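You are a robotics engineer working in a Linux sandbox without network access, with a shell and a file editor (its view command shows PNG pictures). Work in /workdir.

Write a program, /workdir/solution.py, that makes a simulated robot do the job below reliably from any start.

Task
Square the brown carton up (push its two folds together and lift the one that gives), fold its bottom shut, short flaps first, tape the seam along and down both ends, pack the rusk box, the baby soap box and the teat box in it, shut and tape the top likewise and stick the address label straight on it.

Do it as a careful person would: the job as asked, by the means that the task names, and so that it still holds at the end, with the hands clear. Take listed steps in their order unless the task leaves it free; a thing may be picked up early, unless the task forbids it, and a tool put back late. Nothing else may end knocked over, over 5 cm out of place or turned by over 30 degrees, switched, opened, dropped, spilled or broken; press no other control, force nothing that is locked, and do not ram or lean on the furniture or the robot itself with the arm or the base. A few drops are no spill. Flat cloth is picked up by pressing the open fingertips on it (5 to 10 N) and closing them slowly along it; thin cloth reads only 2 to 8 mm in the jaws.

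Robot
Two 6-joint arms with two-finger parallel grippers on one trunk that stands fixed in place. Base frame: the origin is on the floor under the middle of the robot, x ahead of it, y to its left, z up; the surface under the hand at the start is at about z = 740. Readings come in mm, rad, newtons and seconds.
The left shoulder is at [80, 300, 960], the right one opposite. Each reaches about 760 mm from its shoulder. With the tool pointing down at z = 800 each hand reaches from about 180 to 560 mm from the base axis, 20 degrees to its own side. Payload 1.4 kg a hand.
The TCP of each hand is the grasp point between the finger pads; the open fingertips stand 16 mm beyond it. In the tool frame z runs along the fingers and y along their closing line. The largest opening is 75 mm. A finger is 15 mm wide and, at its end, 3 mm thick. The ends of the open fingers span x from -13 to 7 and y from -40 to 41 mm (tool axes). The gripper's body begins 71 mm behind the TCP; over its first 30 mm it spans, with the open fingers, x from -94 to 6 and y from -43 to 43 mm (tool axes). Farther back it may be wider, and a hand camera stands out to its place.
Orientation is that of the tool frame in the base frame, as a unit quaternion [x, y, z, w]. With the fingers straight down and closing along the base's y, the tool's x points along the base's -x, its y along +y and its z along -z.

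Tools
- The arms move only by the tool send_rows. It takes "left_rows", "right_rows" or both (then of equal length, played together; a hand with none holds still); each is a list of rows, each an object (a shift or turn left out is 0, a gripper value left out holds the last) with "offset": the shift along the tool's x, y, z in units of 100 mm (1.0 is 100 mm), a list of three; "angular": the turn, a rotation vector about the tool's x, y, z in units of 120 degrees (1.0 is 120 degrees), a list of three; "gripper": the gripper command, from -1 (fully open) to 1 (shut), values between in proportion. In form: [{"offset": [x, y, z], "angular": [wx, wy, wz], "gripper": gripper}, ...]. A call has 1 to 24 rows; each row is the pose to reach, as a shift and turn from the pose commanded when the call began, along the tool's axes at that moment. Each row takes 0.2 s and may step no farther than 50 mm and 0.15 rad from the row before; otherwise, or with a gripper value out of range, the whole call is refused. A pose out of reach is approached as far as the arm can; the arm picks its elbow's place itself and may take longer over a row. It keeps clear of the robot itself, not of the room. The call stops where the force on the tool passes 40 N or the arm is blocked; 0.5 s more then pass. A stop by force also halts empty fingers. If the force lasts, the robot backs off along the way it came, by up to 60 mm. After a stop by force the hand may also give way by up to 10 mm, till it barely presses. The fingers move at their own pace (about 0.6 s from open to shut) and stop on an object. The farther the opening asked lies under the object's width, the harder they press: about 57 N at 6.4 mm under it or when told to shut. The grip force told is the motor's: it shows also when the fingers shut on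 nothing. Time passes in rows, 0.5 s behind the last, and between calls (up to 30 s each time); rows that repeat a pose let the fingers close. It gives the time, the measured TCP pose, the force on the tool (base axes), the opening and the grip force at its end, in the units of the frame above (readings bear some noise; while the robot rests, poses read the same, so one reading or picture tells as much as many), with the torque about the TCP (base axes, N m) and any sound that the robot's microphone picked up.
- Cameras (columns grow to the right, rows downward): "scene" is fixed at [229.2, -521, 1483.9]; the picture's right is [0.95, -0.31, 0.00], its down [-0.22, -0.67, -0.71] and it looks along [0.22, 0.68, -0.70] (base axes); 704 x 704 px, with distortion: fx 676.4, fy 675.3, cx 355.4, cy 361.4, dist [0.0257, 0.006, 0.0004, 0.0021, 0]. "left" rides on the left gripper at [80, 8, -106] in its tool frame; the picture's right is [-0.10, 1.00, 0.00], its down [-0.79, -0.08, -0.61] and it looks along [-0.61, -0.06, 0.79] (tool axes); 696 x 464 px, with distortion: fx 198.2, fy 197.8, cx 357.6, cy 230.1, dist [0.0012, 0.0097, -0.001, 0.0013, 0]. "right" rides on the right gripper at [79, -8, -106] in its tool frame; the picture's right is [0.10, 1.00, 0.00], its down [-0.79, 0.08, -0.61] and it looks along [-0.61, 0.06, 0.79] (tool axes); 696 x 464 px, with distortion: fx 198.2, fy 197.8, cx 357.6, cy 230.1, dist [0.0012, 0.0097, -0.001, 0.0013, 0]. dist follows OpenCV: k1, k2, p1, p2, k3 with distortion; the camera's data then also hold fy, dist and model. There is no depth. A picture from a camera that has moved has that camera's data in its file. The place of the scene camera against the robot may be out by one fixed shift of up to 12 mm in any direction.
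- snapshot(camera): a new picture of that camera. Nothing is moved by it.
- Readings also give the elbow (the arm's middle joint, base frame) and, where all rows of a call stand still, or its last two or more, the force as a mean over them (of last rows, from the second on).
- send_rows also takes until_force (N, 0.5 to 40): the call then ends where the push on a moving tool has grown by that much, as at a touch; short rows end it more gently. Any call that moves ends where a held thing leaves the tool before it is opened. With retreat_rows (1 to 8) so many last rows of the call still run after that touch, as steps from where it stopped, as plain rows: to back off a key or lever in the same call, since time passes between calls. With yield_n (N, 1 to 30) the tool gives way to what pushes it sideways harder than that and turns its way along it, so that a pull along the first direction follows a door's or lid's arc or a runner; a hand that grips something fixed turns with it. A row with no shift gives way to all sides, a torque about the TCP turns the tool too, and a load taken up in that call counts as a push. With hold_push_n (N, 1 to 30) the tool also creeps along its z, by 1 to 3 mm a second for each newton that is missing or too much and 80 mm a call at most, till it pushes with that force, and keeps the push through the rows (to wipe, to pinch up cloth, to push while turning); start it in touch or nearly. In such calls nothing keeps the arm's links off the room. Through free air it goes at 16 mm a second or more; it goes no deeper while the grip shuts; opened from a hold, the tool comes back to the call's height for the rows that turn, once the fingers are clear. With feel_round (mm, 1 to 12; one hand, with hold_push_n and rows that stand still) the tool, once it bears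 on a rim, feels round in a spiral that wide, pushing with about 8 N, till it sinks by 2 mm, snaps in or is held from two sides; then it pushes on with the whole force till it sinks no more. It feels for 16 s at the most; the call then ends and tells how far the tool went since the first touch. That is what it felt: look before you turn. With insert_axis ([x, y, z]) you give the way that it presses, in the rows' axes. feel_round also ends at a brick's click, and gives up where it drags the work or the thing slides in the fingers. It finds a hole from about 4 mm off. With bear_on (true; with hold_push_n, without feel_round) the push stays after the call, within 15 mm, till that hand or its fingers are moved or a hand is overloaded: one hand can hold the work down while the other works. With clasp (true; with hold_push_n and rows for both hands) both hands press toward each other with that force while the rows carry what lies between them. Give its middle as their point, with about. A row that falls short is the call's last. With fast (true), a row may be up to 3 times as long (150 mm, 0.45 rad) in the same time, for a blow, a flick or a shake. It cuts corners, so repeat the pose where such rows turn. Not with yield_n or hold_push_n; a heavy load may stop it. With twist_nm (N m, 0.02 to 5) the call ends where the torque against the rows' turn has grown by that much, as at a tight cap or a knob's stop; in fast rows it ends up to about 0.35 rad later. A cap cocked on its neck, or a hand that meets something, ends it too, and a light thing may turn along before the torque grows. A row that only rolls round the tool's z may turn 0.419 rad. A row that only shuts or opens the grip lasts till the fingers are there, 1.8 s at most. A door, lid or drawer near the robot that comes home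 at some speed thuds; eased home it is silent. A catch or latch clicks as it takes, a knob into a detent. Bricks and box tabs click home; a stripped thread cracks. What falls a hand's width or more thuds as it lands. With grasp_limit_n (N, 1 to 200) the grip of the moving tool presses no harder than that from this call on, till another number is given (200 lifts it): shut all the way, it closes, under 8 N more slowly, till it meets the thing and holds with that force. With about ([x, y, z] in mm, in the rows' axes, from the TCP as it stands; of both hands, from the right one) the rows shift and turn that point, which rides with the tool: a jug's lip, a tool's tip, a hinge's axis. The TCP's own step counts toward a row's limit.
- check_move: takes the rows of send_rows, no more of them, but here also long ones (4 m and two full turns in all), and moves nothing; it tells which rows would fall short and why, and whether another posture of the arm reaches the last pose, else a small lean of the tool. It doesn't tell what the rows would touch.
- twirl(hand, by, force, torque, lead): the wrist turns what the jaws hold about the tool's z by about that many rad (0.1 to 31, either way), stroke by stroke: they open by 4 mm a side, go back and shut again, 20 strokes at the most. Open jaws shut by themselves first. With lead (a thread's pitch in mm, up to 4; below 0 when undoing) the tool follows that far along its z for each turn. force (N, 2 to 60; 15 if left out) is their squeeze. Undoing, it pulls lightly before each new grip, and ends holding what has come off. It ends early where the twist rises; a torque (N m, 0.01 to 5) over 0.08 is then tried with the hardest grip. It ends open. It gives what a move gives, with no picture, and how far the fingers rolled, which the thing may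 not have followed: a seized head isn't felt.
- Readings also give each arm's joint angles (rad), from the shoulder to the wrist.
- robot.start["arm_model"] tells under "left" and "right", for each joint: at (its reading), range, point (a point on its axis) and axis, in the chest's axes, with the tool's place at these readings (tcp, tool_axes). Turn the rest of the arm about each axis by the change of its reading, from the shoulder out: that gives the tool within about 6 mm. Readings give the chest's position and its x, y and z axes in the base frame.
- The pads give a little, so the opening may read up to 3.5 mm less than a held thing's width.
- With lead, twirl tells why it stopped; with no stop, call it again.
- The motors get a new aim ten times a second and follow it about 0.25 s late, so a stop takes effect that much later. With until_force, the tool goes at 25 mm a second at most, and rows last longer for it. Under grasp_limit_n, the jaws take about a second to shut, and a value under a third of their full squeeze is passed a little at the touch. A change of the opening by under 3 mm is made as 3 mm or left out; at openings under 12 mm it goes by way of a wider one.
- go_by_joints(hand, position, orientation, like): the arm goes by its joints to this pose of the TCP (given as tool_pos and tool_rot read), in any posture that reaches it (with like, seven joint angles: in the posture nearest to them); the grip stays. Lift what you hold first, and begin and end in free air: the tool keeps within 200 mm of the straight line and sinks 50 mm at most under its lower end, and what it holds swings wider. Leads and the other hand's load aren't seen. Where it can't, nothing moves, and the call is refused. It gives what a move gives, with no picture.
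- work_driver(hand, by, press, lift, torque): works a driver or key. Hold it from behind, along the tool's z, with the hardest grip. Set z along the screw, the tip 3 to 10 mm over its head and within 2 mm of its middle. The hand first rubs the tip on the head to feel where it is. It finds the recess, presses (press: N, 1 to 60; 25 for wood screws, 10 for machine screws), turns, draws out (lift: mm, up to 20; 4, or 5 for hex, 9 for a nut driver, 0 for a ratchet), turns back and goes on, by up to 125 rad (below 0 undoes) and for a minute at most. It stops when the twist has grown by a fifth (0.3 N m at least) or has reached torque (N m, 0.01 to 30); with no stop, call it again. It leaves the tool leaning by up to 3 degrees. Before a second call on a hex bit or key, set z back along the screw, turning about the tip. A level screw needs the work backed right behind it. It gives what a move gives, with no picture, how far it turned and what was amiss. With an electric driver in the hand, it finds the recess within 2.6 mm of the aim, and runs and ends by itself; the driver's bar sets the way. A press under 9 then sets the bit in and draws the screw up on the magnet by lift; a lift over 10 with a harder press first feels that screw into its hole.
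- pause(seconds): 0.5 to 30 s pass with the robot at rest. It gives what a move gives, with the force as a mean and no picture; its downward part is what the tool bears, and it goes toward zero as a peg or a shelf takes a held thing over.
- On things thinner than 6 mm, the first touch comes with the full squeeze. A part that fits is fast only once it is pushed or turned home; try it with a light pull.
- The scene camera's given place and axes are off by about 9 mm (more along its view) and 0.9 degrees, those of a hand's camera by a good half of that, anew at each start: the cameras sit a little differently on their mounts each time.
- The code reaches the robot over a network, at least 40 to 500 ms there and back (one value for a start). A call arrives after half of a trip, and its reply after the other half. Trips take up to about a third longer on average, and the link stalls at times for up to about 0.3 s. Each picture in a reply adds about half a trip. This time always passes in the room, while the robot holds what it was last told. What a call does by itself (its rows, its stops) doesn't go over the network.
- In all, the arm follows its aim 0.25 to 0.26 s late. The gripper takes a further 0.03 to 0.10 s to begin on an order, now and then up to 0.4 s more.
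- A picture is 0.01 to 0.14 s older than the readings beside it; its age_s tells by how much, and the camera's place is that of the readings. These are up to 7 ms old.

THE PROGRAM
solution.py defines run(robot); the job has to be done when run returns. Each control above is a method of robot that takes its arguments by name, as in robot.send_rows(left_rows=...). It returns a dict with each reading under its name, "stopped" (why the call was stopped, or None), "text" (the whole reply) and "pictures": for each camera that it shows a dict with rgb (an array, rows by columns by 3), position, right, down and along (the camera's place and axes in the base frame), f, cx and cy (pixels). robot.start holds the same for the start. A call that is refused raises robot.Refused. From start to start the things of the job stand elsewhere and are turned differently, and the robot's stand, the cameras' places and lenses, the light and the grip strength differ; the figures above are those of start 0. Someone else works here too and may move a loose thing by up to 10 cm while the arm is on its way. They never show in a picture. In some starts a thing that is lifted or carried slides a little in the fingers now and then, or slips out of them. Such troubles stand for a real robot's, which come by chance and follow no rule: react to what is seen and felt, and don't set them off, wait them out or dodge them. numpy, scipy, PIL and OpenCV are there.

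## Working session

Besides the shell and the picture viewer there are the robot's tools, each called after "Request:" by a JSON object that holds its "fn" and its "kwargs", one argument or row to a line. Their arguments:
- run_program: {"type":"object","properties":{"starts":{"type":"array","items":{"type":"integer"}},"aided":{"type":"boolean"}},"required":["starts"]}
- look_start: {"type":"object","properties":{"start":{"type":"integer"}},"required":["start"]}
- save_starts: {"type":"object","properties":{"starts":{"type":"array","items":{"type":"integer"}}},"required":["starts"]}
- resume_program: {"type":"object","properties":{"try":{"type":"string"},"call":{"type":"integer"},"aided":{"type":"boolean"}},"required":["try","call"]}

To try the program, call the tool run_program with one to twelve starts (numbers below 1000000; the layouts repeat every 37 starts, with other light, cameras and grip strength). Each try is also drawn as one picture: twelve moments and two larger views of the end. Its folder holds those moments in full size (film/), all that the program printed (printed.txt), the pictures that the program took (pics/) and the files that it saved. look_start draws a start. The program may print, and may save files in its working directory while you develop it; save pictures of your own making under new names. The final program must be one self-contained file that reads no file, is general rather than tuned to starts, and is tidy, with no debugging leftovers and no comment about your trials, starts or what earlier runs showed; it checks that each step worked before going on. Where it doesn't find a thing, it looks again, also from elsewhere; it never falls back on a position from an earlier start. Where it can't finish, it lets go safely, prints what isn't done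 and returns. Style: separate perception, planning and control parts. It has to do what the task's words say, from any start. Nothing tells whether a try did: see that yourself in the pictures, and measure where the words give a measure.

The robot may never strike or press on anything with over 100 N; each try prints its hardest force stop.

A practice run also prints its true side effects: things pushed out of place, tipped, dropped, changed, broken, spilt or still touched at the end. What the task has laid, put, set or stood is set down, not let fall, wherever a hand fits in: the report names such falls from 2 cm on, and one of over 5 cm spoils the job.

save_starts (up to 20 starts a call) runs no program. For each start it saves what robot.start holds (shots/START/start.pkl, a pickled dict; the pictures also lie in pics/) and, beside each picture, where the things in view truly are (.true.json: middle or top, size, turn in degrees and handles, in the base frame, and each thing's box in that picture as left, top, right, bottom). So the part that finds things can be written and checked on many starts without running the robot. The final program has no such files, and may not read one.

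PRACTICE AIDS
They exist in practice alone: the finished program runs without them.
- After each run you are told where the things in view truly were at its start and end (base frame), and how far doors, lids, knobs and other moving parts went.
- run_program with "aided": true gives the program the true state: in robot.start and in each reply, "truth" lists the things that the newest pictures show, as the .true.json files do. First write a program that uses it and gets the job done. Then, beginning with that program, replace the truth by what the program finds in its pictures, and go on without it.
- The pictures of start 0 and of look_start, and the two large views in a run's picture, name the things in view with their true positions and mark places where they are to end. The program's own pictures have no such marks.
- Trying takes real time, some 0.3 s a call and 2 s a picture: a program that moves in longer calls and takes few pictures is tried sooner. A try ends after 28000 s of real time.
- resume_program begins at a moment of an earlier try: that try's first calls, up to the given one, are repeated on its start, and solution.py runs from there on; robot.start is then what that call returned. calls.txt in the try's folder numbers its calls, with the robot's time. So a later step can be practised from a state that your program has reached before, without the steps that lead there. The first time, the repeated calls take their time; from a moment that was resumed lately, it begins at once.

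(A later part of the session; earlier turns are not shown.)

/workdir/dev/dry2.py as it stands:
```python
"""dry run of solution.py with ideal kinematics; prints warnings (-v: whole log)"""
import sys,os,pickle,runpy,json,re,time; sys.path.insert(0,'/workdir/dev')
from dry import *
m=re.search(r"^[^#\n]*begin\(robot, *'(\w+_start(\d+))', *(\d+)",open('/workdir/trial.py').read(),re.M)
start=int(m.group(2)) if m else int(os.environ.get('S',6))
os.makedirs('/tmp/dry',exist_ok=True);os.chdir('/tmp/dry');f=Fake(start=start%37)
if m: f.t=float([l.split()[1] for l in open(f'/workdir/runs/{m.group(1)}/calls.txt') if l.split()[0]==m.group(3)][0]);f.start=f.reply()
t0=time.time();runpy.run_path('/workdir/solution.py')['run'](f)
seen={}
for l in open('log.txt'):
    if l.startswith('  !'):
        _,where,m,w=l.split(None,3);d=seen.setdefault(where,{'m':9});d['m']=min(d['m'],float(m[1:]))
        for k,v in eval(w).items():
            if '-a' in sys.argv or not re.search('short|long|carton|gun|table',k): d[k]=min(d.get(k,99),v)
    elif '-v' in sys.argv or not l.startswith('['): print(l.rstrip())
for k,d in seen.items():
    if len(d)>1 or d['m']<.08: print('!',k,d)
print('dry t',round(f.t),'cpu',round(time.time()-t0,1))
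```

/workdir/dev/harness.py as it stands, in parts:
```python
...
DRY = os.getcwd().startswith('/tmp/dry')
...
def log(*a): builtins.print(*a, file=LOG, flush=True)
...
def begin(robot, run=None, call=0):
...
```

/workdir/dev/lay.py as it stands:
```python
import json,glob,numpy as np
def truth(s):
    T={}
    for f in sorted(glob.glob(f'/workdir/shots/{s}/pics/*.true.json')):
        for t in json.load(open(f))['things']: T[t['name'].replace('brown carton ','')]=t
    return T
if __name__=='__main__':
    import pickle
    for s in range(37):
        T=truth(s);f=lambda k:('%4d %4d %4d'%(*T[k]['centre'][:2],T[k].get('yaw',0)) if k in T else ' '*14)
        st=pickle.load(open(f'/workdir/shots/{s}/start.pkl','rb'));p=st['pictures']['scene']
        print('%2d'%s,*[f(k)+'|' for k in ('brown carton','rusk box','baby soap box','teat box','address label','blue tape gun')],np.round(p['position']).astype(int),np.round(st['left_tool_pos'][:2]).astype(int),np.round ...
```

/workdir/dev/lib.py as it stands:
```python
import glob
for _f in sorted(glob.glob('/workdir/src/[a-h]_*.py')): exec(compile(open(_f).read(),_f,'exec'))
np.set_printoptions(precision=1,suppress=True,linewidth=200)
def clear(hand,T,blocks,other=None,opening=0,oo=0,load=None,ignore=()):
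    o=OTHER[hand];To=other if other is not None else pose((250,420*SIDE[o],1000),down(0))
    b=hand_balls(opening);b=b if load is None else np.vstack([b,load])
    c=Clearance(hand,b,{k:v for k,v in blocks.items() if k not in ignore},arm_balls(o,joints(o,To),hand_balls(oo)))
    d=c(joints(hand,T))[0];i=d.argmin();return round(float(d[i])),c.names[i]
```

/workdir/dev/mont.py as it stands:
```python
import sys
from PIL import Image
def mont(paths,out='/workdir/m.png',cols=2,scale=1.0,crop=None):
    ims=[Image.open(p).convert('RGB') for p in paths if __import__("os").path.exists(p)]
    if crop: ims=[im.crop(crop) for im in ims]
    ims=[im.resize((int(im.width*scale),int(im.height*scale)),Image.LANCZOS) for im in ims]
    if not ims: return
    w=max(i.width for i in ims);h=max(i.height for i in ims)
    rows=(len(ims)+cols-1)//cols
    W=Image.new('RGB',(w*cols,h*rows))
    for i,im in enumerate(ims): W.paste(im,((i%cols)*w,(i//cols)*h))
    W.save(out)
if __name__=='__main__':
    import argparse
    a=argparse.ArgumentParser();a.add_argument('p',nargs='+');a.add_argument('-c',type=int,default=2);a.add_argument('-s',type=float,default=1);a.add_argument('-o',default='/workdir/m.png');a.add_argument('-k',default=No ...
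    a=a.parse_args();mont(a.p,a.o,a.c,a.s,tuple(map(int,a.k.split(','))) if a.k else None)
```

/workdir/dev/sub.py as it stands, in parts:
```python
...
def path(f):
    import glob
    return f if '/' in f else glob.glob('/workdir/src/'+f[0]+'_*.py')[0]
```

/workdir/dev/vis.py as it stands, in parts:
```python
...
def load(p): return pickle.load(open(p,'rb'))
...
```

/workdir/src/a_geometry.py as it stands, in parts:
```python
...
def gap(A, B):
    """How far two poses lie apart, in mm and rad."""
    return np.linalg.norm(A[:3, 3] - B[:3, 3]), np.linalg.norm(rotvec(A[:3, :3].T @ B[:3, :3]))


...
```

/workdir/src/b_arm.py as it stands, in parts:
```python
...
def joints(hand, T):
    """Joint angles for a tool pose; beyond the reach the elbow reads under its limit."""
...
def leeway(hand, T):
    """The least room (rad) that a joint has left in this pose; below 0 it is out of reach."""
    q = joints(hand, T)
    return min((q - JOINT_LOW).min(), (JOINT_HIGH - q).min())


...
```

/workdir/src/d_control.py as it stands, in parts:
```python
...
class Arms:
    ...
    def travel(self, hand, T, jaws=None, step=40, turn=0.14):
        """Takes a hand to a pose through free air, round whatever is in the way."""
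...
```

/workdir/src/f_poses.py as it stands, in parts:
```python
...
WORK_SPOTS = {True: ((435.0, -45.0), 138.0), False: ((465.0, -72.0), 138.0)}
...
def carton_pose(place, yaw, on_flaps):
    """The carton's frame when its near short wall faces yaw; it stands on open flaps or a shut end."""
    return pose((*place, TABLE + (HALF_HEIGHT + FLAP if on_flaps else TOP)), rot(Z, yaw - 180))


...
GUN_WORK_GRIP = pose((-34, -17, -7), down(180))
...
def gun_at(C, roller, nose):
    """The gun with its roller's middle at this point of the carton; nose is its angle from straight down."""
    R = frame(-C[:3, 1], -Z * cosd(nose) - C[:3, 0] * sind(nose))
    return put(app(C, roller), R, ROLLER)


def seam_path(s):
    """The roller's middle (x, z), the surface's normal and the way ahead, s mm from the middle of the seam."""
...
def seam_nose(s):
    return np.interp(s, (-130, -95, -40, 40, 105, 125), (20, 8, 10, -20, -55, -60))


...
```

```bash
cd /workdir; ls dev; cat dev/build.sh; cat dev/harness.py; cat dev/logs.sh; cat trial.py
```

```text
__pycache__
bot.py
build.sh
dry.py
dry2.py
harness.py
kin.py
lab.py
last.sh
lay.py
lib.py
logs.sh
mont.py
see.py
steps.py
sub.py
vis.py
world.py
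#!/bin/bash
# build.sh: src + harness + trial.py -> solution.py ; with args also a dry run
cd /workdir; for f in src/[a-h]_*.py dev/harness.py trial.py; do cat $f; echo; echo; done > solution.py
python3 dev/dry2.py "$@"
# ---- development harness (not part of the final program)
import os, sys, pickle, builtins, traceback
DRY = os.getcwd().startswith('/tmp/dry')
np.set_printoptions(precision=1, suppress=True, linewidth=200)
LOG = open('log.txt', 'w'); CALLS = open('who.txt', 'w')
def log(*a): builtins.print(*a, file=LOG, flush=True)
def ints(v): return str(np.round(v).astype(int).tolist()).replace(' ', '')
class Spy:
    def __init__(s, robot, n): s.r = robot; s.n = n; s.start = s.last = robot.start; s.Refused = robot.Refused; s.truth = {}; s.keep(robot.start)
    def keep(s, r):
        s.last = r; s.t = r.get('t', s.__dict__.get('t', 0))
        s.now = {t['name'].replace('brown carton ', ''): t for t in r.get('truth') or []}
        for k, t in s.now.items(): s.truth[k] = dict(t, t=s.t)
        return r
    def __getattr__(s, name):
        def call(**k):
            job = s.__dict__.get('job')
            if job and not DRY: os.makedirs('st', exist_ok=True); pickle.dump(state_of(job), open(f'st/{s.n}.pkl', 'wb'))
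            s.n += 1; r = s.keep(getattr(s.r, name)(**k)); f = sys._getframe(); who = []
            while f:
                if isinstance(f.f_locals.get('self'), Job) or f.f_code.co_name == 'trial': who.append(f'{f.f_code.co_name}:{f.f_lineno}')
                f = f.f_back
            builtins.print(s.n, f'{s.t:.0f}', name, *who[:2], r.get('stopped') or '', *[l for l in r.get('text', '').split('\n') if l.startswith('heard')], file=CALLS, flush=True)
            return r
        return call
def shot(job, cam, name):
    p = job.arms.picture(cam); a = job.arms
    if not DRY:
        pickle.dump(dict(p, read=dict(a.reading), opening=dict(a.opening), truth=a.robot.now), open(name + '.pkl', 'wb')); cv2.imwrite(name + '.png', p['rgb'][:, :, ::-1])
    return p
def true_carton(T, guess):
    if not ('left wall' in T and 'right wall' in T):
        c = T.get('brown carton')
        if not c: return None
        d = toward(c['yaw']); d = d * np.sign(d @ guess[:3, 0]); n = np.cross(Z, d); m = np.array(c['centre'])
        return pose(m + n * 76.75 * np.sign(n @ (guess[:3, 3] - m)), frame(Z, d))
    a, c = [np.array(T[k]['centre']) for k in ('left wall', 'right wall')]; d = toward(T['brown carton']['yaw']) if 'brown carton' in T else unit((c - a) * [1, 1, 0])
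    return pose((a + c) / 2, frame(Z, d * np.sign(d @ guess[:3, 0])))
def note(job, tag='', snap=None, cam='scene'):
    a = job.arms; s = a.robot
    if snap: shot(job, cam, snap)
    T = s.now; ab = lambda k: ''.join(w[0] for w in k.split()[:2]); out = []
    if DRY: T = {}
    for h in HANDS:
        F = a.push(h); e = tip_of(a.read[h]) - tip_of(a.aim[h])
        if np.linalg.norm(e) > 3: out.append(f'{h[0].upper()}e{ints(e)}F{ints(F)}')
    out += [f'w{a.opening[h]:.1f}' for h in HANDS if 'pinch' in str(tag)]
    out += [f"{ab(k)}={T[k]['now']:.0f}" for k in sorted(T) if ('flap' in k and abs(T[k]['now']) > 3) or k == 'left wall']
    c = T.get('brown carton')
    if c and job.room.carton and c['tilt'] > 60:
        C = job.room.carton.pose; D = true_carton(T, C)
        out.append(f"d{ints(app(inv(C), D[:3, 3]))} {wrap(facing(D) - facing(C)):.1f}deg t{c['tilt']}")
    elif c: out.append(f"{ints(c['centre'])} y{c['yaw']:.0f} t{c['tilt']}")
    log(f'[{s.t:.0f}] {tag}', *out, *a.heard[getattr(a, 'told', 0):]); a.told = len(a.heard)
def gun_note(job, w):
    a = job.arms; C = job.room.carton.pose; G = a.read[RIGHT] @ inv(GUN_WORK_GRIP); t = a.robot.now.get('blue tape gun')
    c = a.robot.now.get('brown carton'); log(f'[{a.robot.t:.0f}] {w} roller{ints(app(inv(C) @ G, ROLLER))} n{np.degrees(np.arctan2(-G[:3, 0] @ C[:3, 0], -G[2, 0])):.0f}', ints(C[:3, :3].T @ (t['centre'] - G[:3, 3])) if t else '', 'd' + ints(app(inv(C), true_carton(a.robot.now, C)[:3, 3])) if c else '', *[l[7:] for l in a.heard[getattr(a, 'told', 0):]]); a.told = len(a.heard)
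TN = {'stuck label': 'address label', 'label': 'address label', 'gun': 'blue tape gun', 'carton': 'brown carton'}
def vision_miss(eyes, name, T):
    if name != 'carton':
        t = T.get(TN.get(name, name)); C = eyes.pose_of(name)
        return t and f"{ints(C[:3, 3] - t['centre'])}{wrap(heading(C[:3, 0]) - t['yaw'] + 90 * ('label' in name), 180):.0f}"
    P = np.array([b[0][:3, 3] for b in eyes.room.carton.panels()]); e = {}
    for k, t in T.items():
        if k == 'brown carton' or 'wall' in k or 'flap' in k:
            Q = P[::3] if 'flap' not in k else np.delete(P, slice(0, 12, 3), 0); d = Q - t['centre']; e[k] = d[np.linalg.norm(d, axis=1).argmin()]
    if e: m = np.median([*e.values()], 0); return f"{ints(m)}~{max(np.linalg.norm(v - m) for v in e.values()):.0f}"
def sight_note(eyes, view, name, fits): eyes.fits.append([100 * f[2] for f in fits])
_sight = Eyes.sight
def noted_sight(eyes, views, name, span=0, turn=0):
    if DRY: return True
    r = eyes.arms.robot; eyes.fits = []
    for view in views: pickle.dump(dict(state_of(r.job), view={k: v for k, v in vars(view).items() if k not in ('rgb', 'tone')}, truth=view.truth, args=(name, span, turn)), open(f'v/{view.n}_{name[:4]}{span or ""}.pkl', 'wb'))
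    ok = _sight(eyes, views, name, span, turn); f = sys._getframe()
    while not isinstance(f.f_locals.get('self'), Job) and f.f_code.co_name not in ('trial', 'survey'): f = f.f_back
    c = eyes.room.carton
    if span: log(f'@{view.n} {f.f_code.co_name} {view.hand[0]} {name[:4]}', ints(eyes.fits[0] if len(views) == 1 else [max(q) for q in eyes.fits]), vision_miss(eyes, name, r.now if len(views) == 1 else r.truth) if ok else 'NO', ints([c.skew, *c.flaps.values()]) if name == 'carton' and len(views) == 1 else '')
    return ok
_view = Eyes.view
def noted_view(eyes, hand, target):
    v = _view(eyes, hand, target); r = eyes.arms.robot; v.n, v.truth = r.n, r.now
    if not DRY: os.makedirs('v', exist_ok=True); cv2.imwrite(f'v/{r.n}.png', v.rgb[:, :, ::-1])
    return v
Eyes.view = noted_view
Eyes.sight = noted_sight
def state_of(job):
    d = {k: v for k, v in job.__dict__.items() if k not in ('room', 'arms', 'eyes')}
    return dict(job=d, things=job.room.things, carton=job.room.carton and job.room.carton.__dict__, aim=job.arms.aim, bias=job.arms.bias, load=job.arms.load, command=job.arms.command, errors={h: c.errors for h, c in job.arms.calibration.items()}, doubt=job.eyes.doubt)
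def mark(job, name):
    n = job.arms.robot.n; log(f'== {name}: call {n} t {job.arms.robot.t:.0f}')
    pickle.dump(state_of(job), open(f'state_{n}.pkl', 'wb'))
def restore(job, st):
    job.__dict__.update(st['job']); job.room.things = st['things']; a = job.arms
    if st['carton']: job.room.carton = Carton(None, 0); job.room.carton.__dict__.update(st['carton'])
    a.bias, a.load, a.command = st['bias'], st['load'], dict(st.get('command', st['aim']))
    for h in HANDS: a.recalibrate(h, Calibration(h, st['errors'][h]) if 'errors' in st else a.calibration[h])
    if 'doubt' in st: job.eyes.doubt = st['doubt']
def begin(robot, run=None, call=0):
    job = Job(Spy(robot, call))
    f = f'/workdir/runs/{run}/state_{call}.pkl'; job.arms.robot.job = job
    if not os.path.exists(f): f = f'/workdir/runs/{run}/st/{call}.pkl'
    if run and os.path.exists(f):
        restore(job, pickle.load(open(f, 'rb')))
    if DRY:
        if run: job.arms.robot.r.T = dict(job.arms.command); job.arms.read = dict(job.arms.aim)
        play = job.arms.play
        def checked(paths, jaws=None, **k):
            a = job.arms; n = max(map(len, paths.values())); w = {}; m = 9; keep = dict(a.read)
            for i in range(n):
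                a.read.update({h: p[min(i, len(p) - 1)] for h, p in paths.items()})
                for h in paths:
                    op = dict(a.opening)
                    if (jaws or {}).get(h) is not None and i > 2: a.opening[h] = jaws[h]
                    c = a.clearance(h); a.opening = op; m = min(m, leeway(h, a.read[h]))
                    for nm, v in zip(c.names, c(joints(h, a.read[h]))[0]): w[h[0] + ':' + nm] = min(w.get(h[0] + ':' + nm, 99), v)
            a.read = keep; w = {k: round(float(v)) for k, v in w.items() if v < 8}
            if w or m < .06:
                f = sys._getframe()
                while not isinstance(f.f_locals.get('self'), Job) and f.f_code.co_name != 'trial': f = f.f_back
                log(f'  ! {f.f_code.co_name}:{f.f_lineno} m{m:.2f} {w}')
            return play(paths, jaws, **k)
        job.arms.play = checked
    return job
def things6(job):
    for k, c, size, yaw in (('rusk box', (286, 178, 760), (125, 55, 40), -86), ('baby soap box', (391, 177, 756), (85, 55, 32), -88), ('teat box', (388, 361, 760), (90, 48, 40), 9), ('feeder', (546, 190, 777), (118, 120, 75), 0), ('label', (520, 190, 815), (114, 76, 1), 0), ('gun', (414, -451, 769), SIZES['gun'], -6)):
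        job.room.things[k] = block(pose(c, rot(Z, yaw)), size)
    job.room.things['instructions'] = block(pose((712, -66, 872), rot(Y, 28)), (6, 420, 300))
def run(robot):
    try: trial(robot)
    except Exception as e: log("FAIL", repr(e), *[f"{f.name}:{f.lineno}" for f in traceback.extract_tb(e.__traceback__)[3:]])
def tumble_note(job, C):
    T = job.arms.robot.now
    if not DRY: log('    ', *[k + ints(app(inv(C), T[k]['centre'])) for k in ('left wall', 'right wall', 'back wall', 'brown carton') if k in T])
def things_true(job):
    T = job.arms.robot.truth; l = T['address label']; T.setdefault('label feeder', dict(l, centre=np.add(l['centre'], 26 * toward(l['yaw'] + 90) - 38 * Z), size=(120, 118, 75)))
    for k, name in (('rusk box',) * 2, ('baby soap box',) * 2, ('teat box',) * 2, ('feeder', 'label feeder'), ('label', 'address label')):
        job.room.things[k] = block(pose(T[name]['centre'], rot(Z, T[name]['yaw'])), T[name]['size'])
    F = job.room.things['feeder'][0] @ pose((0, 0, 0), rot(Z, 90))
    job.room.things['instructions'] = block(F @ pose((166, -256, 95), rot(Y, 28)), (6, 420, 300))
    job.room.things['gun'] = block(F @ pose((-132, -650, -8)), SIZES['gun'])

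def fold_note(job, F, tag):
    a = job.arms; T = a.robot.now; c = T.get('brown carton', {}); w = next((abs(T[k]['now'] - o) for k, o in (('left wall', 0), ('right wall', 0), ('back wall', 180)) if k in T), 0)
    log(f'[{a.robot.t:.0f}]', tag, f'L{ints(tip_of(a.read[LEFT]) - tip_of(fold_stop(F, 0, 0)))}F{ints(a.push(LEFT)[1:])}' if tag < 75 else '', f'Re{ints(tip_of(a.read[RIGHT]) - tip_of(fold_lift(F, tag)))}F{ints(a.push(RIGHT)[1:])}', f'w{w:.0f} t{c.get("tilt")}', ints(app(inv(F), c['centre'])) if c else '', c.get('yaw'))
def flat_true(job):
    T = job.arms.robot.truth; c = T.get('brown carton')
    F = pose((*c['centre'][:2], TABLE), rot(Z, c['yaw'] + 90)) if c else pose((T['right wall']['centre'][0], T['right wall']['centre'][1] + 185, TABLE))
    job.room.carton = Carton(lying_pose(F, 2), True); job.room.carton.skew = 88.0
if DRY:
    def dry_discover(eyes, view, name):
        job = eyes.arms.robot.job; things_true(job); flat_true(job); job.room.place('label', job.room.things['label'][0] @ pose((0, 0, 0), rot(Z, 90))); return True
    Eyes.discover = dry_discover

STAGES = 'survey square_up stand_on_top fetch_gun shut_end turn_upright pack shut_end2 stick_label tidy_up'.split()
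def stages(job, first='survey', last='tidy_up'):
    for name in STAGES[STAGES.index(first):STAGES.index(last) + 1]:
        getattr(job.eyes if name == 'survey' else job, name.rstrip('2'))(); mark(job, name)
#!/bin/bash
# logs.sh [RUN]: logs of all starts of a run, sightings of one picture on one line
n=${1:-$(ls /workdir/runs | sort -V | tail -1 | cut -d_ -f1)}
for d in /workdir/runs/${n}_start*; do echo "# $(basename $d)"; awk '{ if ($1 ~ /^@/ && $1==p) {$1="";$2="";$3=""; sub(/^ +/,""); printf " | %s",$0} else {printf "\n%s",$0; p=$1} } END {print ""}' $d/log.txt | grep -v '^$' | grep -E "${2:-.}"; tail -4 $d/printed.txt; done
def trial(robot):
    stages(begin(robot))
```

```bash
cd /workdir; ls runs/082_start3 | head -30; sed -n 1,60p runs/082_start3/calls.txt | cut -c1-220; cat dev/dry2.py
```

```text
calls.txt
film
film.png
log.txt
pics
printed.txt
solution.py
st
state_39.pkl
v
who.txt
1 2.7 s send_rows
2 4.7 s send_rows
3 4.8 s snapshot
4 7.0 s send_rows
5 7.2 s snapshot
6 9.8 s send_rows
7 12.7 s send_rows
8 12.9 s snapshot
9 15.1 s send_rows
10 15.2 s snapshot
11 18.4 s send_rows
12 18.6 s snapshot
13 49.1 s send_rows
14 52.0 s send_rows
15 52.2 s snapshot
16 58.5 s send_rows
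17 59.5 s send_rows
18 59.7 s snapshot
19 64.1 s send_rows
20 65.0 s send_rows
21 65.1 s snapshot
22 67.0 s send_rows
23 67.2 s snapshot
24 69.7 s send_rows
25 71.4 s send_rows
26 71.6 s snapshot
27 73.1 s send_rows
28 75.7 s send_rows
29 75.8 s snapshot
30 81.7 s send_rows
31 82.8 s send_rows
32 83.0 s snapshot
33 85.3 s send_rows
34 85.4 s snapshot
35 88.4 s send_rows
36 88.6 s snapshot
37 94.5 s send_rows
38 95.6 s send_rows
39 95.8 s snapshot
40 99.9 s send_rows
41 100.8 s send_rows
42 101.0 s snapshot
43 103.5 s send_rows
44 104.3 s send_rows
45 107.2 s send_rows
46 108.8 s send_rows
47 111.5 s send_rows
48 112.6 s send_rows
49 113.5 s send_rows
50 114.8 s send_rows
51 115.7 s send_rows
52 116.6 s send_rows
53 117.4 s send_rows
54 118.3 s send_rows
55 120.6 s send_rows
56 121.4 s send_rows
57 122.5 s send_rows
58 123.4 s send_rows
59 124.2 s send_rows
60 128.1 s send_rows
"""dry run of solution.py with ideal kinematics; prints warnings (-v: whole log)"""
import sys,os,pickle,runpy,json,re,time; sys.path.insert(0,'/workdir/dev')
from dry import *
m=re.search(r"^[^#\n]*begin\(robot, *'(\w+_start(\d+))', *(\d+)",open('/workdir/trial.py').read(),re.M)
start=int(m.group(2)) if m else int(os.environ.get('S',6))
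os.makedirs('/tmp/dry',exist_ok=True);os.chdir('/tmp/dry');f=Fake(start=start%37)
if m: f.t=float([l.split()[1] for l in open(f'/workdir/runs/{m.group(1)}/calls.txt') if l.split()[0]==m.group(3)][0]);f.start=f.reply()
t0=time.time();runpy.run_path('/workdir/solution.py')['run'](f)
seen={}
for l in open('log.txt'):
    if l.startswith('  !'):
        _,where,m,w=l.split(None,3);d=seen.setdefault(where,{'m':9});d['m']=min(d['m'],float(m[1:]))
        for k,v in eval(w).items():
            if '-a' in sys.argv or not re.search('short|long|carton|gun|table',k): d[k]=min(d.get(k,99),v)
    elif '-v' in sys.argv or not l.startswith('['): print(l.rstrip())
for k,d in seen.items():
    if len(d)>1 or d['m']<.08: print('!',k,d)
print('dry t',round(f.t),'cpu',round(time.time()-t0,1))
```

```bash
cd /workdir; dev/logs.sh 082 '^[^[ ]' | cut -c1-200 | head -90; grep -rhi "short" runs/0[0-3]*/log.txt runs/0[0-3]*/printed.txt 2>/dev/null | grep -vi "flap\|near short\|far short" | head
```

```text
# 082_start0
@12 survey r rusk [55,35,0,10,0] [3,-4,0]-1  | teat [47,0,0,0,0] [2,-3,0]1 | baby [55,4,0,0,0] [2,-3,0]-1 | labe [57,15,20,0,27] [-1,-4,0]-0 | gun [0,0,0,51,10] [-5,-7,0]-3 | cart [18,30,23,8,17] [-2,
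== survey: call 38 t 99
@41 approach r cart [40,40,23,19,19,17] [1,1,0]~1 [88,0,0,0,0]
table 739.0739978959675
table 739.5431739461407
@67 square_up l cart [30,19,30,13,4,9] [-1,-2,-1]~1 [10,0,0,0,0]
== square_up: call 67 t 157
== stand_on_top: call 76 t 180
@78 approach r gun [56,56] [-1,-2,0]0 
gun width 21.8
== fetch_gun: call 85 t 195
@88 shut_end r cart [35,3,8,34,13,18] [2,-1,0]~1 [11,0,0,1,0]
== short: call 123 t 255
@145 approach l cart [34,26,30,9,11,5] [-1,-1,0]~2 [1,87,87,38,52]
== long: call 152 t 311
@154 approach r gun [47,47] [-1,1,0]-0 
gun width 21.8
== shut_end: call 187 t 382
@190 turn_upright l cart [22,22,19,9,12,17] [-1,2,0]~2 [1,87,87,90,90]
left 47.613055045945735 [ 1.  -8.9 -4.5]
right 30.702410057890912 [ 9.6 -0.8 -2.8]
== half: call 203 t 417
@205 turn_upright r cart [25,9,25,6,15,3] [-3,-4,0]~4 [-1,87,87,90,90]
left 18.44881820678711 [ 5.4 -7.7 -3.3]
right 19.62875176912215 [ 4.6  8.4 -2.7]
== turn_upright: call 217 t 443
@220 pack l cart [30,32,15,12,8,9] [-2,-2,0]~2 [-1,0,-1,0,1]
@222 approach l rusk [56,55] [0,0,0]0 
@234 pack l cart [28,28,12,16,9,5] [0,-1,0]~2 [-2,0,-2,-2,0]
@236 approach l teat [58,58] [0,-2,0]0 
@249 pack l cart [28,25,10,11,10,6] [-1,0,0]~1 [-2,1,-2,-3,1]
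@251 approach l baby [55,55] [-2,-1,0]-1 
== pack: call 264 t 535
@267 shut_end r cart [27,27,14,12,15,13] [-1,-1,0]~1 [-2,1,-1,-1,1]
@273 carry l cart [29,28,14,9,3,5] [0,-5,-1]~2 [-2,0,-3,0,0]
== short: call 305 t 604
@327 approach l cart [32,28,13,22,15,2] [-4,0,0]~4 [-4,87,87,38,52]
== long: call 334 t 658
@336 approach r gun [47,46] [-1,1,0]-1 
gun width 21.8
Traceback (most recent call last):
<run_path>.Trouble: out of the right arm's reach
# 082_start11
@12 survey r rusk [38,46,0,11,0] [1,-6,0]-1  | teat [50,0,0,0,0] [-2,-4,0]-1 | baby [41,0,0,0,0] [-2,-3,0]-0 | labe [15,4,9,12,28] [-545,-599,0]-2 | gun [0,0,0,56,0] [-12,-16,0]-3 | cart [16,32,39,21,
== survey: call 26 t 79
Traceback (most recent call last):
<run_path>.Trouble: no free way for the left arm
# 082_start3
@12 survey r rusk [50,52,0,0,0] [11,-1,0]-2  | teat [35,0,0,0,0] [4,-6,0]-0 | baby [56,38,0,0,0] [2,-5,0]-1 | labe [55,16,9,0,25] [-6,-5,0]-1 | gun [0,0,0,53,0] [2,-7,0]1 | cart [26,18,31,18,10] [0,-4
== survey: call 39 t 96
@42 approach r cart [39,19,40,15,9,15] [1,-4,0]~1 [88,0,0,0,0]
table 739.3460265131297
table 850.51855645891
Traceback (most recent call last):
<run_path>.Trouble: the carton does not open
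# 082_start6
@12 survey r rusk [41,61,0,11,0] [2,-8,0]0  | teat [48,0,0,0,0] [2,-7,0]1 | baby [46,56,0,0,0] [4,-6,0]0 | labe [53,14,19,0,28] [-4,0,0]1 | gun [0,0,0,53,11] [-6,-7,0]-0 | cart [15,17,36,14,11] [-3,-1
== survey: call 39 t 109
@42 approach r cart [39] [-3,-5,0]~1 [88,0,0,0,0]
table 738.649277467092
table 857.3759497038548
Traceback (most recent call last):
<run_path>.Trouble: the carton does not open
0.6964054107666016 dict_keys(['stopped', 'text', 'right hand would fall short', 'truth', 'pictures']) right hand would fall short: row 1 (row 1: joint 4 at its end (1 is at the shoulder); short by 301.0 mm and 0.0 rad; no clear posture reaches the last pose from here)
```

```bash
cd /workdir; cat dev/see.py | head -60; cat > /tmp/a.py <<'E'
import sys; sys.path.insert(0,'/workdir/dev')
from lab import *
import glob,pickle
for run in ('082_start3','082_start6','082_start0'):
    seen=set()
    for f in sorted(glob.glob(f'/workdir/runs/{run}/v/*.pkl'),key=lambda f:int(f.split('/')[-1].split('_')[0])):
        n=int(f.split('/')[-1].split('_')[0])
        if n in seen or n>45: continue
        seen.add(n); d=pickle.load(open(f,'rb')); v=d['view']; st=pickle.load(open(f'/workdir/runs/{run}/st/{n-1}.pkl','rb'))
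        h=v['hand']; print(run[4:],n,h,np.round(gap(v['reading'],st['command'][h]),2),np.round(st['command'][h][:3,3]),np.round(np.degrees(joints(h,st['command'][h]))),np.round(np.degrees(joints(h,v['reading']))))
E
python3 /tmp/a.py
```

```text
from lib import *
import os
if os.path.exists("/workdir/m.png"): os.remove("/workdir/m.png")
import lib,pickle,json,glob,time
from lay import truth
class Still:
    def __init__(s,start): s.start=start;s.next=None
    def snapshot(s,camera): return s.next or s.start
FITS=[]
lib.sight_note=lambda eyes,view,name,fits: FITS.__setitem__(slice(None),fits)
def eyes_at(s):
    r=Still(pickle.load(open(f'/workdir/shots/{s%37}/start.pkl','rb')));return Eyes(Arms(r,Room()))
def pkl_view(e,f,cam=None):
    p=pickle.load(open(f,'rb'));cam=cam or min(HANDS,key=lambda h:np.linalg.norm(p['read'][h][:3,3]-p['position']));r={'pictures':{cam:p}}
    if 'jpg' in p: p['rgb']=cv2.imdecode(p['jpg'],1)
    for h in HANDS: T=p['read'][h];r.update({h+'_tool_pos':T[:3,3],h+'_tool_rot':Rotation.from_matrix(T[:3,:3]).as_quat(),h+'_width':p['opening'][h]})
    e.arms.robot.next=r;v=e.view(cam,np.array([450,0,740.]));v.truth=p['truth'];v.p=p;return v
def draw(e,v,names,col=(0,255,0),im=None,k=2,err=np.zeros(6)):
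    v.camera=e.arms.calibration[v.hand].camera(v.reading,v.given);v=v.nudged(err)
    if im is None: im=cv2.resize(np.clip(v.rgb*(100/v.rgb.mean()),0,255).astype(np.uint8),None,fx=k,fy=k,interpolation=cv2.INTER_CUBIC)
    for n in names:
        lines,blocks=e.shape(n)(np.zeros(11))
        P=pieces_of(lines,1+(np.linalg.norm(lines[:,1]-lines[:,0],axis=1)/7).astype(int)).mean(1)
        for p in v.pixels(P[v.shows(P,blocks+e.screens(n))]): cv2.circle(im,tuple(np.round(((p+.5)*k-.5)*4).astype(int).tolist()),3,col,-1,cv2.LINE_AA,2)
    return im
def save(ims,cols=2,scale=1,out='/workdir/m.png'):
    h=max(i.shape[0] for i in ims);w=max(i.shape[1] for i in ims);rows=-(-len(ims)//cols);W=np.zeros((h*rows,w*cols,3),np.uint8)
    for i,im in enumerate(ims): W[i//cols*h:i//cols*h+im.shape[0],i%cols*w:i%cols*w+im.shape[1]]=im
    cv2.imwrite(out,cv2.resize(W,None,fx=scale,fy=scale,interpolation=cv2.INTER_AREA)[:,:,::-1])
def tpose(t): return pose(t['centre'],rot(Z,t['yaw']))
TN={'label':'address label','gun':'blue tape gun','carton':'brown carton'}
def miss(e,n,T):
    t=T.get(TN.get(n,n))
    if not t: return None
    if n=='carton': C=e.room.carton.squared_about('near long')@pose(-Y*76.75)
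    else: C=e.room.things[n][0]
    return np.r_[(C[:3,3]-t['centre'])[:2],wrap(heading(C[:3,0])-t['yaw']+90*(n=='label'),180)]
def replay(run,call,name=None):
    """eyes and view as they were before a sighting"""
    d=glob.glob(f'/workdir/runs/{run}')[0];st=pickle.load(open(sorted(glob.glob(f'{d}/v/{call}_{(name or "")[:4]}*.pkl'))[-1],'rb'))
    e=eyes_at(0);e.room.things=st['things']
    if st['carton']: e.room.carton=Carton(None,0);e.room.carton.__dict__.update(st['carton'])
    for h in HANDS: e.arms.calibration[h]=Calibration(h,st['errors'][h])
    e.doubt=st['doubt'];rgb=cv2.imread(f'{d}/v/{call}.png')[:,:,::-1].copy()
    v=View(dict(rgb=rgb,position=X,along=Z,right=X,f=1,cx=0,cy=0),None,None,None,None);vars(v).update(st['view']);v.truth=st['truth'];v.args=st['args'];v.st=st
    return e,v
start3 3 left [1.7 0. ] [ 348.  201. 1008.] [ 21.   2.  96.  70. 105.  49.] [ 21.   2.  96.  70. 105.  49.]
start3 5 left [3.7 0. ] [ 390.   70. 1018.] [24. 14. 85. 65. 78. 86.] [23. 14. 86. 65. 79. 85.]
start3 8 right [3.2 0. ] [ 400. -203.  941.] [ 0. 20. 96. 64. 70. 70.] [-0. 20. 96. 65. 70. 69.]
start3 10 right [1.8 0. ] [ 380. -408.  953.] [-23.  16.  92.  70.  96.  67.] [-23.  16.  91.  70.  95.  67.]
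start3 12 right [1.7 0. ] [ 204. -480.  918.] [-31.  16. 111.  71. 119.   3.] [-32.  16. 111.  71. 119.   3.]
start3 15 right [2.1 0. ] [ 332. -302.  997.] [-19.   2. 104.  68.  59.   3.] [-19.   2. 104.  68.  59.   3.]
start3 18 right [2.1 0. ] [ 234. -168.  978.] [ 83. -27. 147.  53. 140. -82.] [ 83. -26. 147.  53. 140. -81.]
start3 21 right [80.5  3. ] [ 252. -260.  964.] [-32. -56. 157.  53.  51. 108.] [ 40. -37. 149.  52. 107. -17.]
start3 23 right [267.5   3.1] [ 336. -467. 1013.] [-50.  -8. 113.  52.  67.  75.] [ 40. -37. 149.  52. 107. -17.]
start3 26 right [272.   1.] [ 484. -331.  924.] [ 17.  46.  76.  77. 138. -86.] [ 74. -25. 166.  35. 137. -54.]
start3 29 left [2.4 0. ] [425.  71. 962.] [13. 29. 87. 49. 44. 45.] [13. 29. 87. 49. 45. 45.]
start3 32 left [1.8 0. ] [263. -24. 970.] [ 78.  -0. 128.  15. 124. -88.] [ 78.  -0. 128.  15. 124. -87.]
start3 34 left [1.8 0. ] [ 382. -113.  974.] [ 60.  41.  55.  66. 101. -95.] [ 60.  41.  55.  65. 101. -94.]
start3 36 left [3. 0.] [479. 123. 980.] [ 38.  32.  74.  59. 122. -59.] [ 38.  33.  74.  59. 122. -60.]
start3 39 left [0.9 0. ] [500. 324. 938.] [-23.  33.  90.  49.  44.  76.] [-23.  34.  90.  49.  44.  76.]
start3 42 right [189.1   2.3] [ 391. -361.  836.] [-18.  39.  90.  61.  69. -20.] [ 63. -38. 171.  30. 130. -58.]
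start6 3 left [1.8 0. ] [ 332.  260. 1008.] [  9.  -8. 105.  63.  93.   8.] [  9.  -7. 105.  63.  92.   9.]
start6 5 left [1.7 0. ] [358. 126. 987.] [ 12.  -4. 117.  42.  65.  77.] [ 12.  -4. 117.  42.  66.  77.]
start6 8 right [3.1 0. ] [ 400. -203.  941.] [ 0. 20. 96. 64. 70. 70.] [ 0. 20. 96. 65. 71. 70.]
start6 10 right [1.9 0. ] [ 380. -408.  953.] [-23.  16.  92.  70.  96.  67.] [-23.  16.  91.  70.  95.  67.]
start6 12 right [2.5 0. ] [ 204. -480.  918.] [-31.  16. 111.  71. 119.   3.] [-31.  16. 111.  71. 119.   4.]
start6 15 right [1.5 0. ] [ 380. -188.  968.] [ 5. 17. 91. 67. 69. 34.] [ 5. 17. 91. 67. 70. 34.]
start6 18 right [11.   0.2] [157. -98. 969.] [106.  -9. 135.  69. 135. -88.] [102.  -8. 134.  68. 132. -83.]
start6 21 right [168.6   2.8] [ 282. -308.  975.] [-45. -12. 137.  68.  43.  87.] [ 44. -13. 140.  65.  94. -16.]
start6 23 right [418.3   2.9] [ 313. -461.  955.] [-55. -11. 131.  36.  62.  69.] [ 60. -21. 132.  63.  54. -27.]
start6 26 right [413.6   2. ] [ 426. -302.  912.] [ 21.  42.  83.  75. 133. -41.] [127. -51. 157.  44. 116. -37.]
start6 29 left [1.4 0. ] [ 375.   42. 1014.] [22. 20. 84. 61. 57. 58.] [22. 20. 84. 61. 58. 58.]
start6 32 left [0.7 0. ] [ 320. -118.  961.] [ 69.  44.  53.  75. 106. -91.] [ 69.  44.  53.  75. 106. -90.]
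start6 34 left [1.6 0. ] [ 262.  -22. 1007.] [ 73.   1. 108.  44. 111. -81.] [ 73.   2. 107.  45. 110. -81.]
start6 36 left [1.7 0. ] [393. 109. 936.] [ 53.  21. 109.  41. 136. -79.] [ 53.  21. 109.  42. 135. -79.]
start6 39 left [1.4 0. ] [534. 286. 906.] [-14.  53.  58.  78.  55.  95.] [-14.  53.  58.  78.  56.  94.]
start6 42 right [359.2   2.3] [ 354. -360.  837.] [-22.  29. 105.  53.  66. -25.] [ 76. -48. 159.  40.  70. -57.]
start0 3 left [2.1 0. ] [ 332.  260. 1008.] [  9.  -8. 105.  63.  93.   8.] [  9.  -8. 106.  63.  93.   8.]
start0 5 left [1.6 0. ] [358. 126. 987.] [ 12.  -4. 117.  42.  65.  77.] [ 12.  -4. 117.  42.  66.  77.]
start0 8 right [1.9 0. ] [ 400. -203.  941.] [ 0. 20. 96. 64. 70. 70.] [-0. 20. 96. 65. 70. 70.]
start0 10 right [0.8 0. ] [ 380. -408.  953.] [-23.  16.  92.  70.  96.  67.] [-23.  16.  92.  70.  95.  67.]
start0 12 right [1.9 0. ] [ 204. -480.  918.] [-31.  16. 111.  71. 119.   3.] [-31.  16. 111.  71. 119.   4.]
start0 15 right [1.6 0. ] [ 360. -174. 1012.] [ 3. 15. 90. 75. 57. 36.] [ 2. 15. 90. 75. 57. 36.]
start0 18 right [1.2 0. ] [ 251. -118. 1010.] [ 65. -28. 130.  51. 109. -87.] [ 65. -28. 129.  51. 109. -86.]
start0 20 right [2.3 0. ] [317.  24. 970.] [  65.   30.   75.   78.  110. -101.] [  65.   30.   74.   78.  110. -101.]
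start0 22 right [1.7 0. ] [ 343. -238.  964.] [ 42.  15. 112.  67. 137. -49.] [ 42.  15. 112.  67. 137. -49.]
start0 25 right [1.5 0. ] [ 281. -481.  963.] [-70.  11. 117.  64.  43.  58.] [-70.  11. 117.  64.  44.  58.]
start0 28 left [2. 0.] [ 369.  144. 1010.] [ 7. 15. 91. 68. 56. 38.] [ 7. 14. 91. 69. 56. 38.]
start0 31 left [2. 0.] [ 257.   76. 1013.] [ 68. -21. 126.  45. 110. -88.] [ 68. -21. 126.  46. 109. -87.]
start0 33 left [1.4 0. ] [372.  -8. 979.] [  51.   29.   69.   75.   92. -100.] [ 51.  29.  70.  74.  92. -99.]
start0 35 left [0.7 0. ] [476. 178. 976.] [  33.   30.   78.   72.  123. -106.] [  33.   30.   78.   72.  123. -107.]
start0 38 left [2. 0.] [393. 370. 945.] [-37.  -1. 137.  19.  46. 102.] [-37.  -0. 136.  20.  46. 101.]
start0 41 right [1.1 0. ] [ 353. -257.  838.] [ -5.  26. 111.  46.  66.  -2.] [ -5.  25. 111.  46.  66.  -2.]
```

```bash
cd /workdir; cat > trial.py <<'E'
def trial(robot):
    job = begin(robot, '082_start3', 18)
    a = job.arms
    take = a.take
    def t(r):
        log('TEXT', [l[:300] for l in r.get('text', '').split('\n') if not l.startswith(('left_', 'right_', 'chest', 'truth'))][:6], [k for k in r if not k.startswith(('left_', 'right_'))], r['right_joint angles'] if not DRY else '')
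        return take(r)
    a.take = t
    a.travel(RIGHT, pickle.load(open('/workdir/runs/082_start3/st/20.pkl', 'rb'))['aim'][RIGHT], jaws=0)
    a.travel(RIGHT, pickle.load(open('/workdir/runs/082_start3/st/22.pkl', 'rb'))['aim'][RIGHT], jaws=0)
E
dev/build.sh
```

```text
TEXT [''] ['stopped', 'text', 't', 'chest position', 'chest axes', 'pictures', 'arm_model', 'truth']
TEXT [''] ['stopped', 'text', 't', 'chest position', 'chest axes', 'pictures', 'arm_model', 'truth']
TEXT [''] ['stopped', 'text', 't', 'chest position', 'chest axes', 'pictures', 'arm_model', 'truth']
dry t 72 cpu 0.2
```

Request:
{"fn": "resume_program", "kwargs": {
  "try": "082_start3",
  "call": 18,
  "aided": true
}}

```text
start 3: the program ran to its end; ended at 65 s after 3 calls; force stops 0; side effects: none; picture: runs/083_start3/film.png
truly, at the start (base frame, mm): brown carton middle [430.0, -79.0, 742.0], turned -91.0 degrees; rusk box middle [347.0, 172.0, 760.0], turned -90.0 degrees; brown carton inside top [385.0, -78.0, 818.0], turned -91.0 degrees; baby soap box middle [446.0, 173.0, 756.0], turned -89.0 degrees; teat box middle [410.0, 361.0, 760.0], turned 100.0 degrees; address label middle [570.0, 190.0, 815.0], turned -90.0 degrees; brown carton left bottom flap middle [346.0, -42.0, 748.0], turned to 0.0 degrees (shut 90.0, open 0.0); brown carton front bottom flap middle [341.0, -78.0, 742.0], turned to 0.0 degrees (shut 90.0, open 0.0); brown carton left wall middle [430.0, -44.0, 748.0], turned to 2.0 degrees (shut 90.0, open 0.0); brown carton back bottom flap middle [339.0, -227.0, 751.0], turned to 0.0 degrees (shut 90.0, open 0.0); label feeder middle [596.0, 190.0, 777.0], turned -90.0 degrees; brown carton right bottom flap middle [342.0, -263.0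, 744.0], turned to -0.0 degrees (shut 90.0, open 0.0); brown carton back wall middle [427.0, -229.0, 751.0], turned to 178.0 degrees (shut 90.0, open 0.0); brown carton left top flap middle [515.0, -45.0, 748.0], turned to 0.0 degrees (shut 90.0, open 0.0); brown carton right wall middle [427.0, -264.0, 744.0], turned to 2.0 degrees (shut 90.0, open 0.0); brown carton front top flap middle [519.0, -80.0, 742.0], turned to 0.0 degrees (shut 90.0, open 0.0)
truly, at the end (base frame, mm): brown carton middle [430.0, -79.0, 742.0], turned -91.0 degrees; rusk box middle [347.0, 172.0, 760.0], turned -90.0 degrees; brown carton inside top [385.0, -78.0, 818.0], turned -91.0 degrees; baby soap box middle [446.0, 173.0, 756.0], turned -89.0 degrees; teat box middle [410.0, 361.0, 760.0], turned 100.0 degrees; address label middle [570.0, 190.0, 815.0], turned -90.0 degrees; brown carton back bottom flap middle [339.0, -227.0, 751.0], turned to 0.0 degrees (shut 90.0, open 0.0); brown carton right bottom flap middle [342.0, -263.0, 744.0], turned to -0.0 degrees (shut 90.0, open 0.0); brown carton back wall middle [427.0, -229.0, 751.0], turned to 178.0 degrees (shut 90.0, open 0.0); brown carton right wall middle [427.0, -264.0, 744.0], turned to 2.0 degrees (shut 90.0, open 0.0); brown carton front bottom flap middle [341.0, -78.0, 742.0], turned to 0.0 degrees (shut 90.0, open 0.0); brown carton left bottom flap middle [346.0, -42.0, 748.0], turned to 0.0 degrees (shut 90.0, open 0.0); label feeder middle [596.0, 190.0, 777.0], turned -90.0 degrees; brown carton left wall middle [430.0, -44.0, 748.0], turned to 2.0 degrees (shut 90.0, open 0.0); brown carton right top flap middle [512.0, -265.0, 744.0], turned to -0.0 degrees (shut 90.0, open 0.0); brown carton back top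 flap middle [516.0, -230.0, 751.0], turned to 0.0 degrees (shut 90.0, open 0.0)
truly, parts that move: brown carton left bottom flap turns from 90 (shut) to 0 (open) degrees: 0 at the start, 0 to 0 on the way, 0 at the end; brown carton front bottom flap turns from 90 (shut) to 0 (open) degrees: 0 at the start, 0 to 0 on the way, 0 at the end; brown carton left wall turns from 90 (shut) to 0 (open) degrees: 2 at the start, 2 to 2 on the way, 2 at the end; brown carton back bottom flap turns from 90 (shut) to 0 (open) degrees: 0 at the start, 0 to 0 on the way, 0 at the end; brown carton right bottom flap turns from 90 (shut) to 0 (open) degrees: -0 at the start, -0 to -0 on the way, -0 at the end; brown carton back wall turns from 90 (shut) to 0 (open) degrees: 178 at the start, 178 to 178 on the way, 178 at the end; brown carton left top flap turns from 90 (shut) to 0 (open) degrees: 0 at the start, 0 to 0 on the way, 0 at the end; brown carton right wall turns from 90 (shut) to 0 (open) degrees: 2 at the start, 2 to 2 on the way, 2 at the end
```

```bash
cd /workdir; dev/logs.sh | cut -c1-900
```

```text
# 083_start3
TEXT ['t: 63.5', "right hand out of reach, approached as far as the arm can: row 15 (row 15: the arm would meet the robot's body; short by 4.0 mm and 0.14 rad)", "right joints allow a turn about the tool's z of: [0.0, -1.222]"] ['stopped', 'text', 't', 'right hand out of reach, approached as far as the arm can', "right joints allow a turn about the tool's z of", 'chest position', 'chest axes', 'truth', 'pictures'] [0.693, -0.648, 0.0, 2.604, 0.916, 1.878, -0.302]
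TEXT ['t: 64.3', "right hand out of reach, approached as far as the arm can: row 1 (row 1: the arm would meet the robot's body; short by 5.0 mm and 0.122 rad)", "right joints allow a turn about the tool's z of: [0.0, -1.222]"] ['stopped', 'text', 't', 'right hand out of reach, approached as far as the arm can', "right joints allow a turn about the tool's z of", 'chest position', 'chest axes', 'truth', 'pictures'] [0.693, -0.648, 0.0, 2.604, 0.916, 1.878, -0.302]
TEXT ['t: 65.2', "right hand out of reach, approached as far as the arm can: row 1 (row 1: the arm would meet the robot's body; short by 29.0 mm and 0.07 rad)", "right joints allow a turn about the tool's z of: [0.0, -1.222]"] ['stopped', 'text', 't', 'right hand out of reach, approached as far as the arm can', "right joints allow a turn about the tool's z of", 'chest position', 'chest axes', 'truth', 'pictures'] [0.693, -0.648, 0.0, 2.604, 0.916, 1.878, -0.302]
```

```bash
cd /workdir; cat > /tmp/a.py <<'E'
import sys; sys.path.insert(0,'/workdir/dev')
from lab import *
for o in (True,False):
    C=carton_pose(*WORK_SPOTS[o],o)
    for s in (-180,-140,-118,-80,-40,20,70,96,120,140,160,180):
        T=gun_at(C,seam_path(s)[0],seam_nose(s))@GUN_WORK_GRIP
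        print(o,s,np.round(np.degrees(joints(RIGHT,T))),round(leeway(RIGHT,T),2),np.round(T[:3,3]))
E
python3 /tmp/a.py; tail -32 runs/082_start0/log.txt | cut -c1-150; python3 dev/mont.py runs/082_start0/film/* -c 4 -s 0.5 >/dev/null; ls runs/082_start0 runs/082_start0/film
```

```text
True -180 [ -2.  29. 104. -43.  40.  20.] 0.66 [ 601. -185. 1025.]
True -140 [ -2.  25. 100. -35.  40.  20.] 0.66 [ 601. -185. 1065.]
True -118 [ -1.  20. 101. -31.  41.  16.] 0.69 [ 587. -172. 1090.]
True -80 [  6.  10. 112. -32.  48.   9.] 0.8 [ 543. -133. 1099.]
True -40 [ 10.   5. 118. -33.  52.  10.] 0.87 [ 517. -109. 1098.]
True 20 [ 33. -10. 129. -29.  75. -12.] 0.79 [ 421.  -23. 1109.]
True 70 [ 61.  -9. 134. -35. 103. -36.] 0.71 [ 331.   58. 1092.]
True 96 [ 74.  -0. 134. -44. 116. -50.] 0.72 [ 284.  100. 1069.]
True 120 [ 81.   8. 132. -50. 123. -59.] 0.66 [ 252.  129. 1049.]
True 140 [ 82.  13. 133. -55. 124. -60.] 0.57 [ 246.  135. 1028.]
True 160 [ 82.  16. 134. -61. 124. -60.] 0.48 [ 246.  135. 1008.]
True 180 [ 82.  20. 136. -66. 124. -60.] 0.39 [246. 135. 988.]
False -180 [ -6.  44.  99. -53.  36.  20.] 0.6 [ 631. -212.  950.]
False -140 [ -6.  39.  97. -46.  36.  20.] 0.6 [ 631. -212.  990.]
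False -118 [ -4.  33. 101. -43.  38.  16.] 0.63 [ 617. -199. 1015.]
False -80 [  2.  22. 114. -46.  44.   9.] 0.73 [ 573. -160. 1025.]
False -40 [  5.  18. 121. -49.  47.  10.] 0.69 [ 547. -136. 1024.]
False 20 [ 26.   1. 138. -49.  68. -12.] 0.64 [ 451.  -50. 1035.]
False 70 [ 53.   1. 146. -56.  95. -36.] 0.51 [ 361.   31. 1018.]
False 96 [ 67.  10. 145. -65. 109. -50.] 0.4 [314.  73. 995.]
False 120 [ 75.  19. 142. -71. 117. -59.] 0.29 [282. 102. 974.]
False 140 [ 76.  25. 142. -77. 118. -60.] 0.2 [276. 108. 954.]
False 160 [ 76.  30. 142. -82. 118. -60.] 0.11 [276. 108. 934.]
False 180 [ 76.  35. 142. -87. 118. -60.] 0.02 [276. 108. 914.]
@336 approach r gun [47,46] [-1,1,0]-1 
gun width 21.8
[674] s-180 e-2,-1 p0.2 roller[124,-3,11] n20 [2,-1,-3] d[2,4,0] rip
[676] s-160 e-4,-1 p0.7 roller[124,-3,29] n20 [2,-1,-3] d[2,4,0] rip
[677] s-140 e-3,1 p1.1 roller[125,-1,49] n20 [2,-1,-3] d[2,4,0] rip
[678] s-128 e3,-6 p0.8 roller[117,-2,65] n21 [1,-1,-3] d[2,4,0]
[679] s-118 e11,-8 p-0.6 roller[104,-7,68] n19 [-1,0,-3] d[2,4,0]
[681] s-105 e-3,-5 p-0.2 roller[107,-3,68] n11 [-1,-1,-3] d[2,4,0] rip
[683] s-80 e-6,-3 p0.6 roller[85,0,66] n8 [-1,-1,-1] d[2,4,0] rip
[685] s-40 e-4,-1 p1.0 roller[43,0,66] n9 [0,-1,-1] d[2,4,0] rip
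[692] side Le[-2,-12,24]F[1,-4,-14] Re[2,-1,8]F[0,0,-2] bt=90 ft=90 lt=90 lw=89 rt=90 d[2,4,0] -0.7deg t90
[697] s20 e2,-1 p0.8 roller[-23,-1,65] n-12 [1,0,-1] d[2,4,0] rip, rip, rip, rip
[702] s70 e0,-1 p0.7 roller[-71,-2,64] n-36 [3,0,-1] d[2,4,0] rip, rip
[704] s96 e-2,-1 p1.0 roller[-95,-3,64] n-51 [4,0,-1] d[2,4,0] rip, rip
[706] edge 106 roller[-107,-1,65] n-55 [4,0,-2] d[2,4,0]
[707] edge 113 roller[-121,1,57] n-55 [1,1,-2] d[2,4,0]
[708] s140 e9,2 p-0.1 roller[-124,-4,35] n-59 [-1,0,-3] d[2,4,0] rip
[709] s152 e4,-0 p-0.6 roller[-123,-2,29] n-60 [0,1,-2] d[3,5,0]
[710] s166 e2,0 p-0.8 roller[-123,-1,16] n-59 [-1,1,-3] d[3,5,0]
Traceback (most recent call last):
  File "solution.py", line 1761, in run
  File "solution.py", line 1793, in trial
  File "solution.py", line 1789, in stages
  File "solution.py", line 1586, in shut_end
  File "solution.py", line 1481, in tape_seam
  File "solution.py", line 1449, in roll_tape
  File "solution.py", line 515, in line
  File "solution.py", line 512, in lines
  File "solution.py", line 493, in play
  File "solution.py", line 246, in command
<run_path>.Trouble: out of the right arm's reach

runs/082_start0:
baby.pkl
baby.png
calls.txt
carried.pkl
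carried.png
far_long.pkl
far_long.png
far_short.pkl
far_short.png
film
film.png
held.pkl
held.png
held_baby.pkl
held_baby.png
held_rusk.pkl
held_rusk.png
held_teat.pkl
held_teat.png
log.txt
near_long.pkl
near_long.png
near_short.pkl
near_short.png
packed.pkl
packed.png
pics
printed.txt
rusk.pkl
rusk.png
solution.py
st
state_123.pkl
state_152.pkl
state_187.pkl
state_203.pkl
state_217.pkl
state_264.pkl
state_305.pkl
state_334.pkl
state_38.pkl
state_67.pkl
state_76.pkl
state_85.pkl
teat.pkl
teat.png
v
who.txt

runs/082_start0/film:
00_0s.png
01_64s.png
02_90s.png
03_132s.png
04_195s.png
05_250s.png
06_286s.png
07_369s.png
08_521s.png
09_604s.png
10_638s.png
11_710s.png
```

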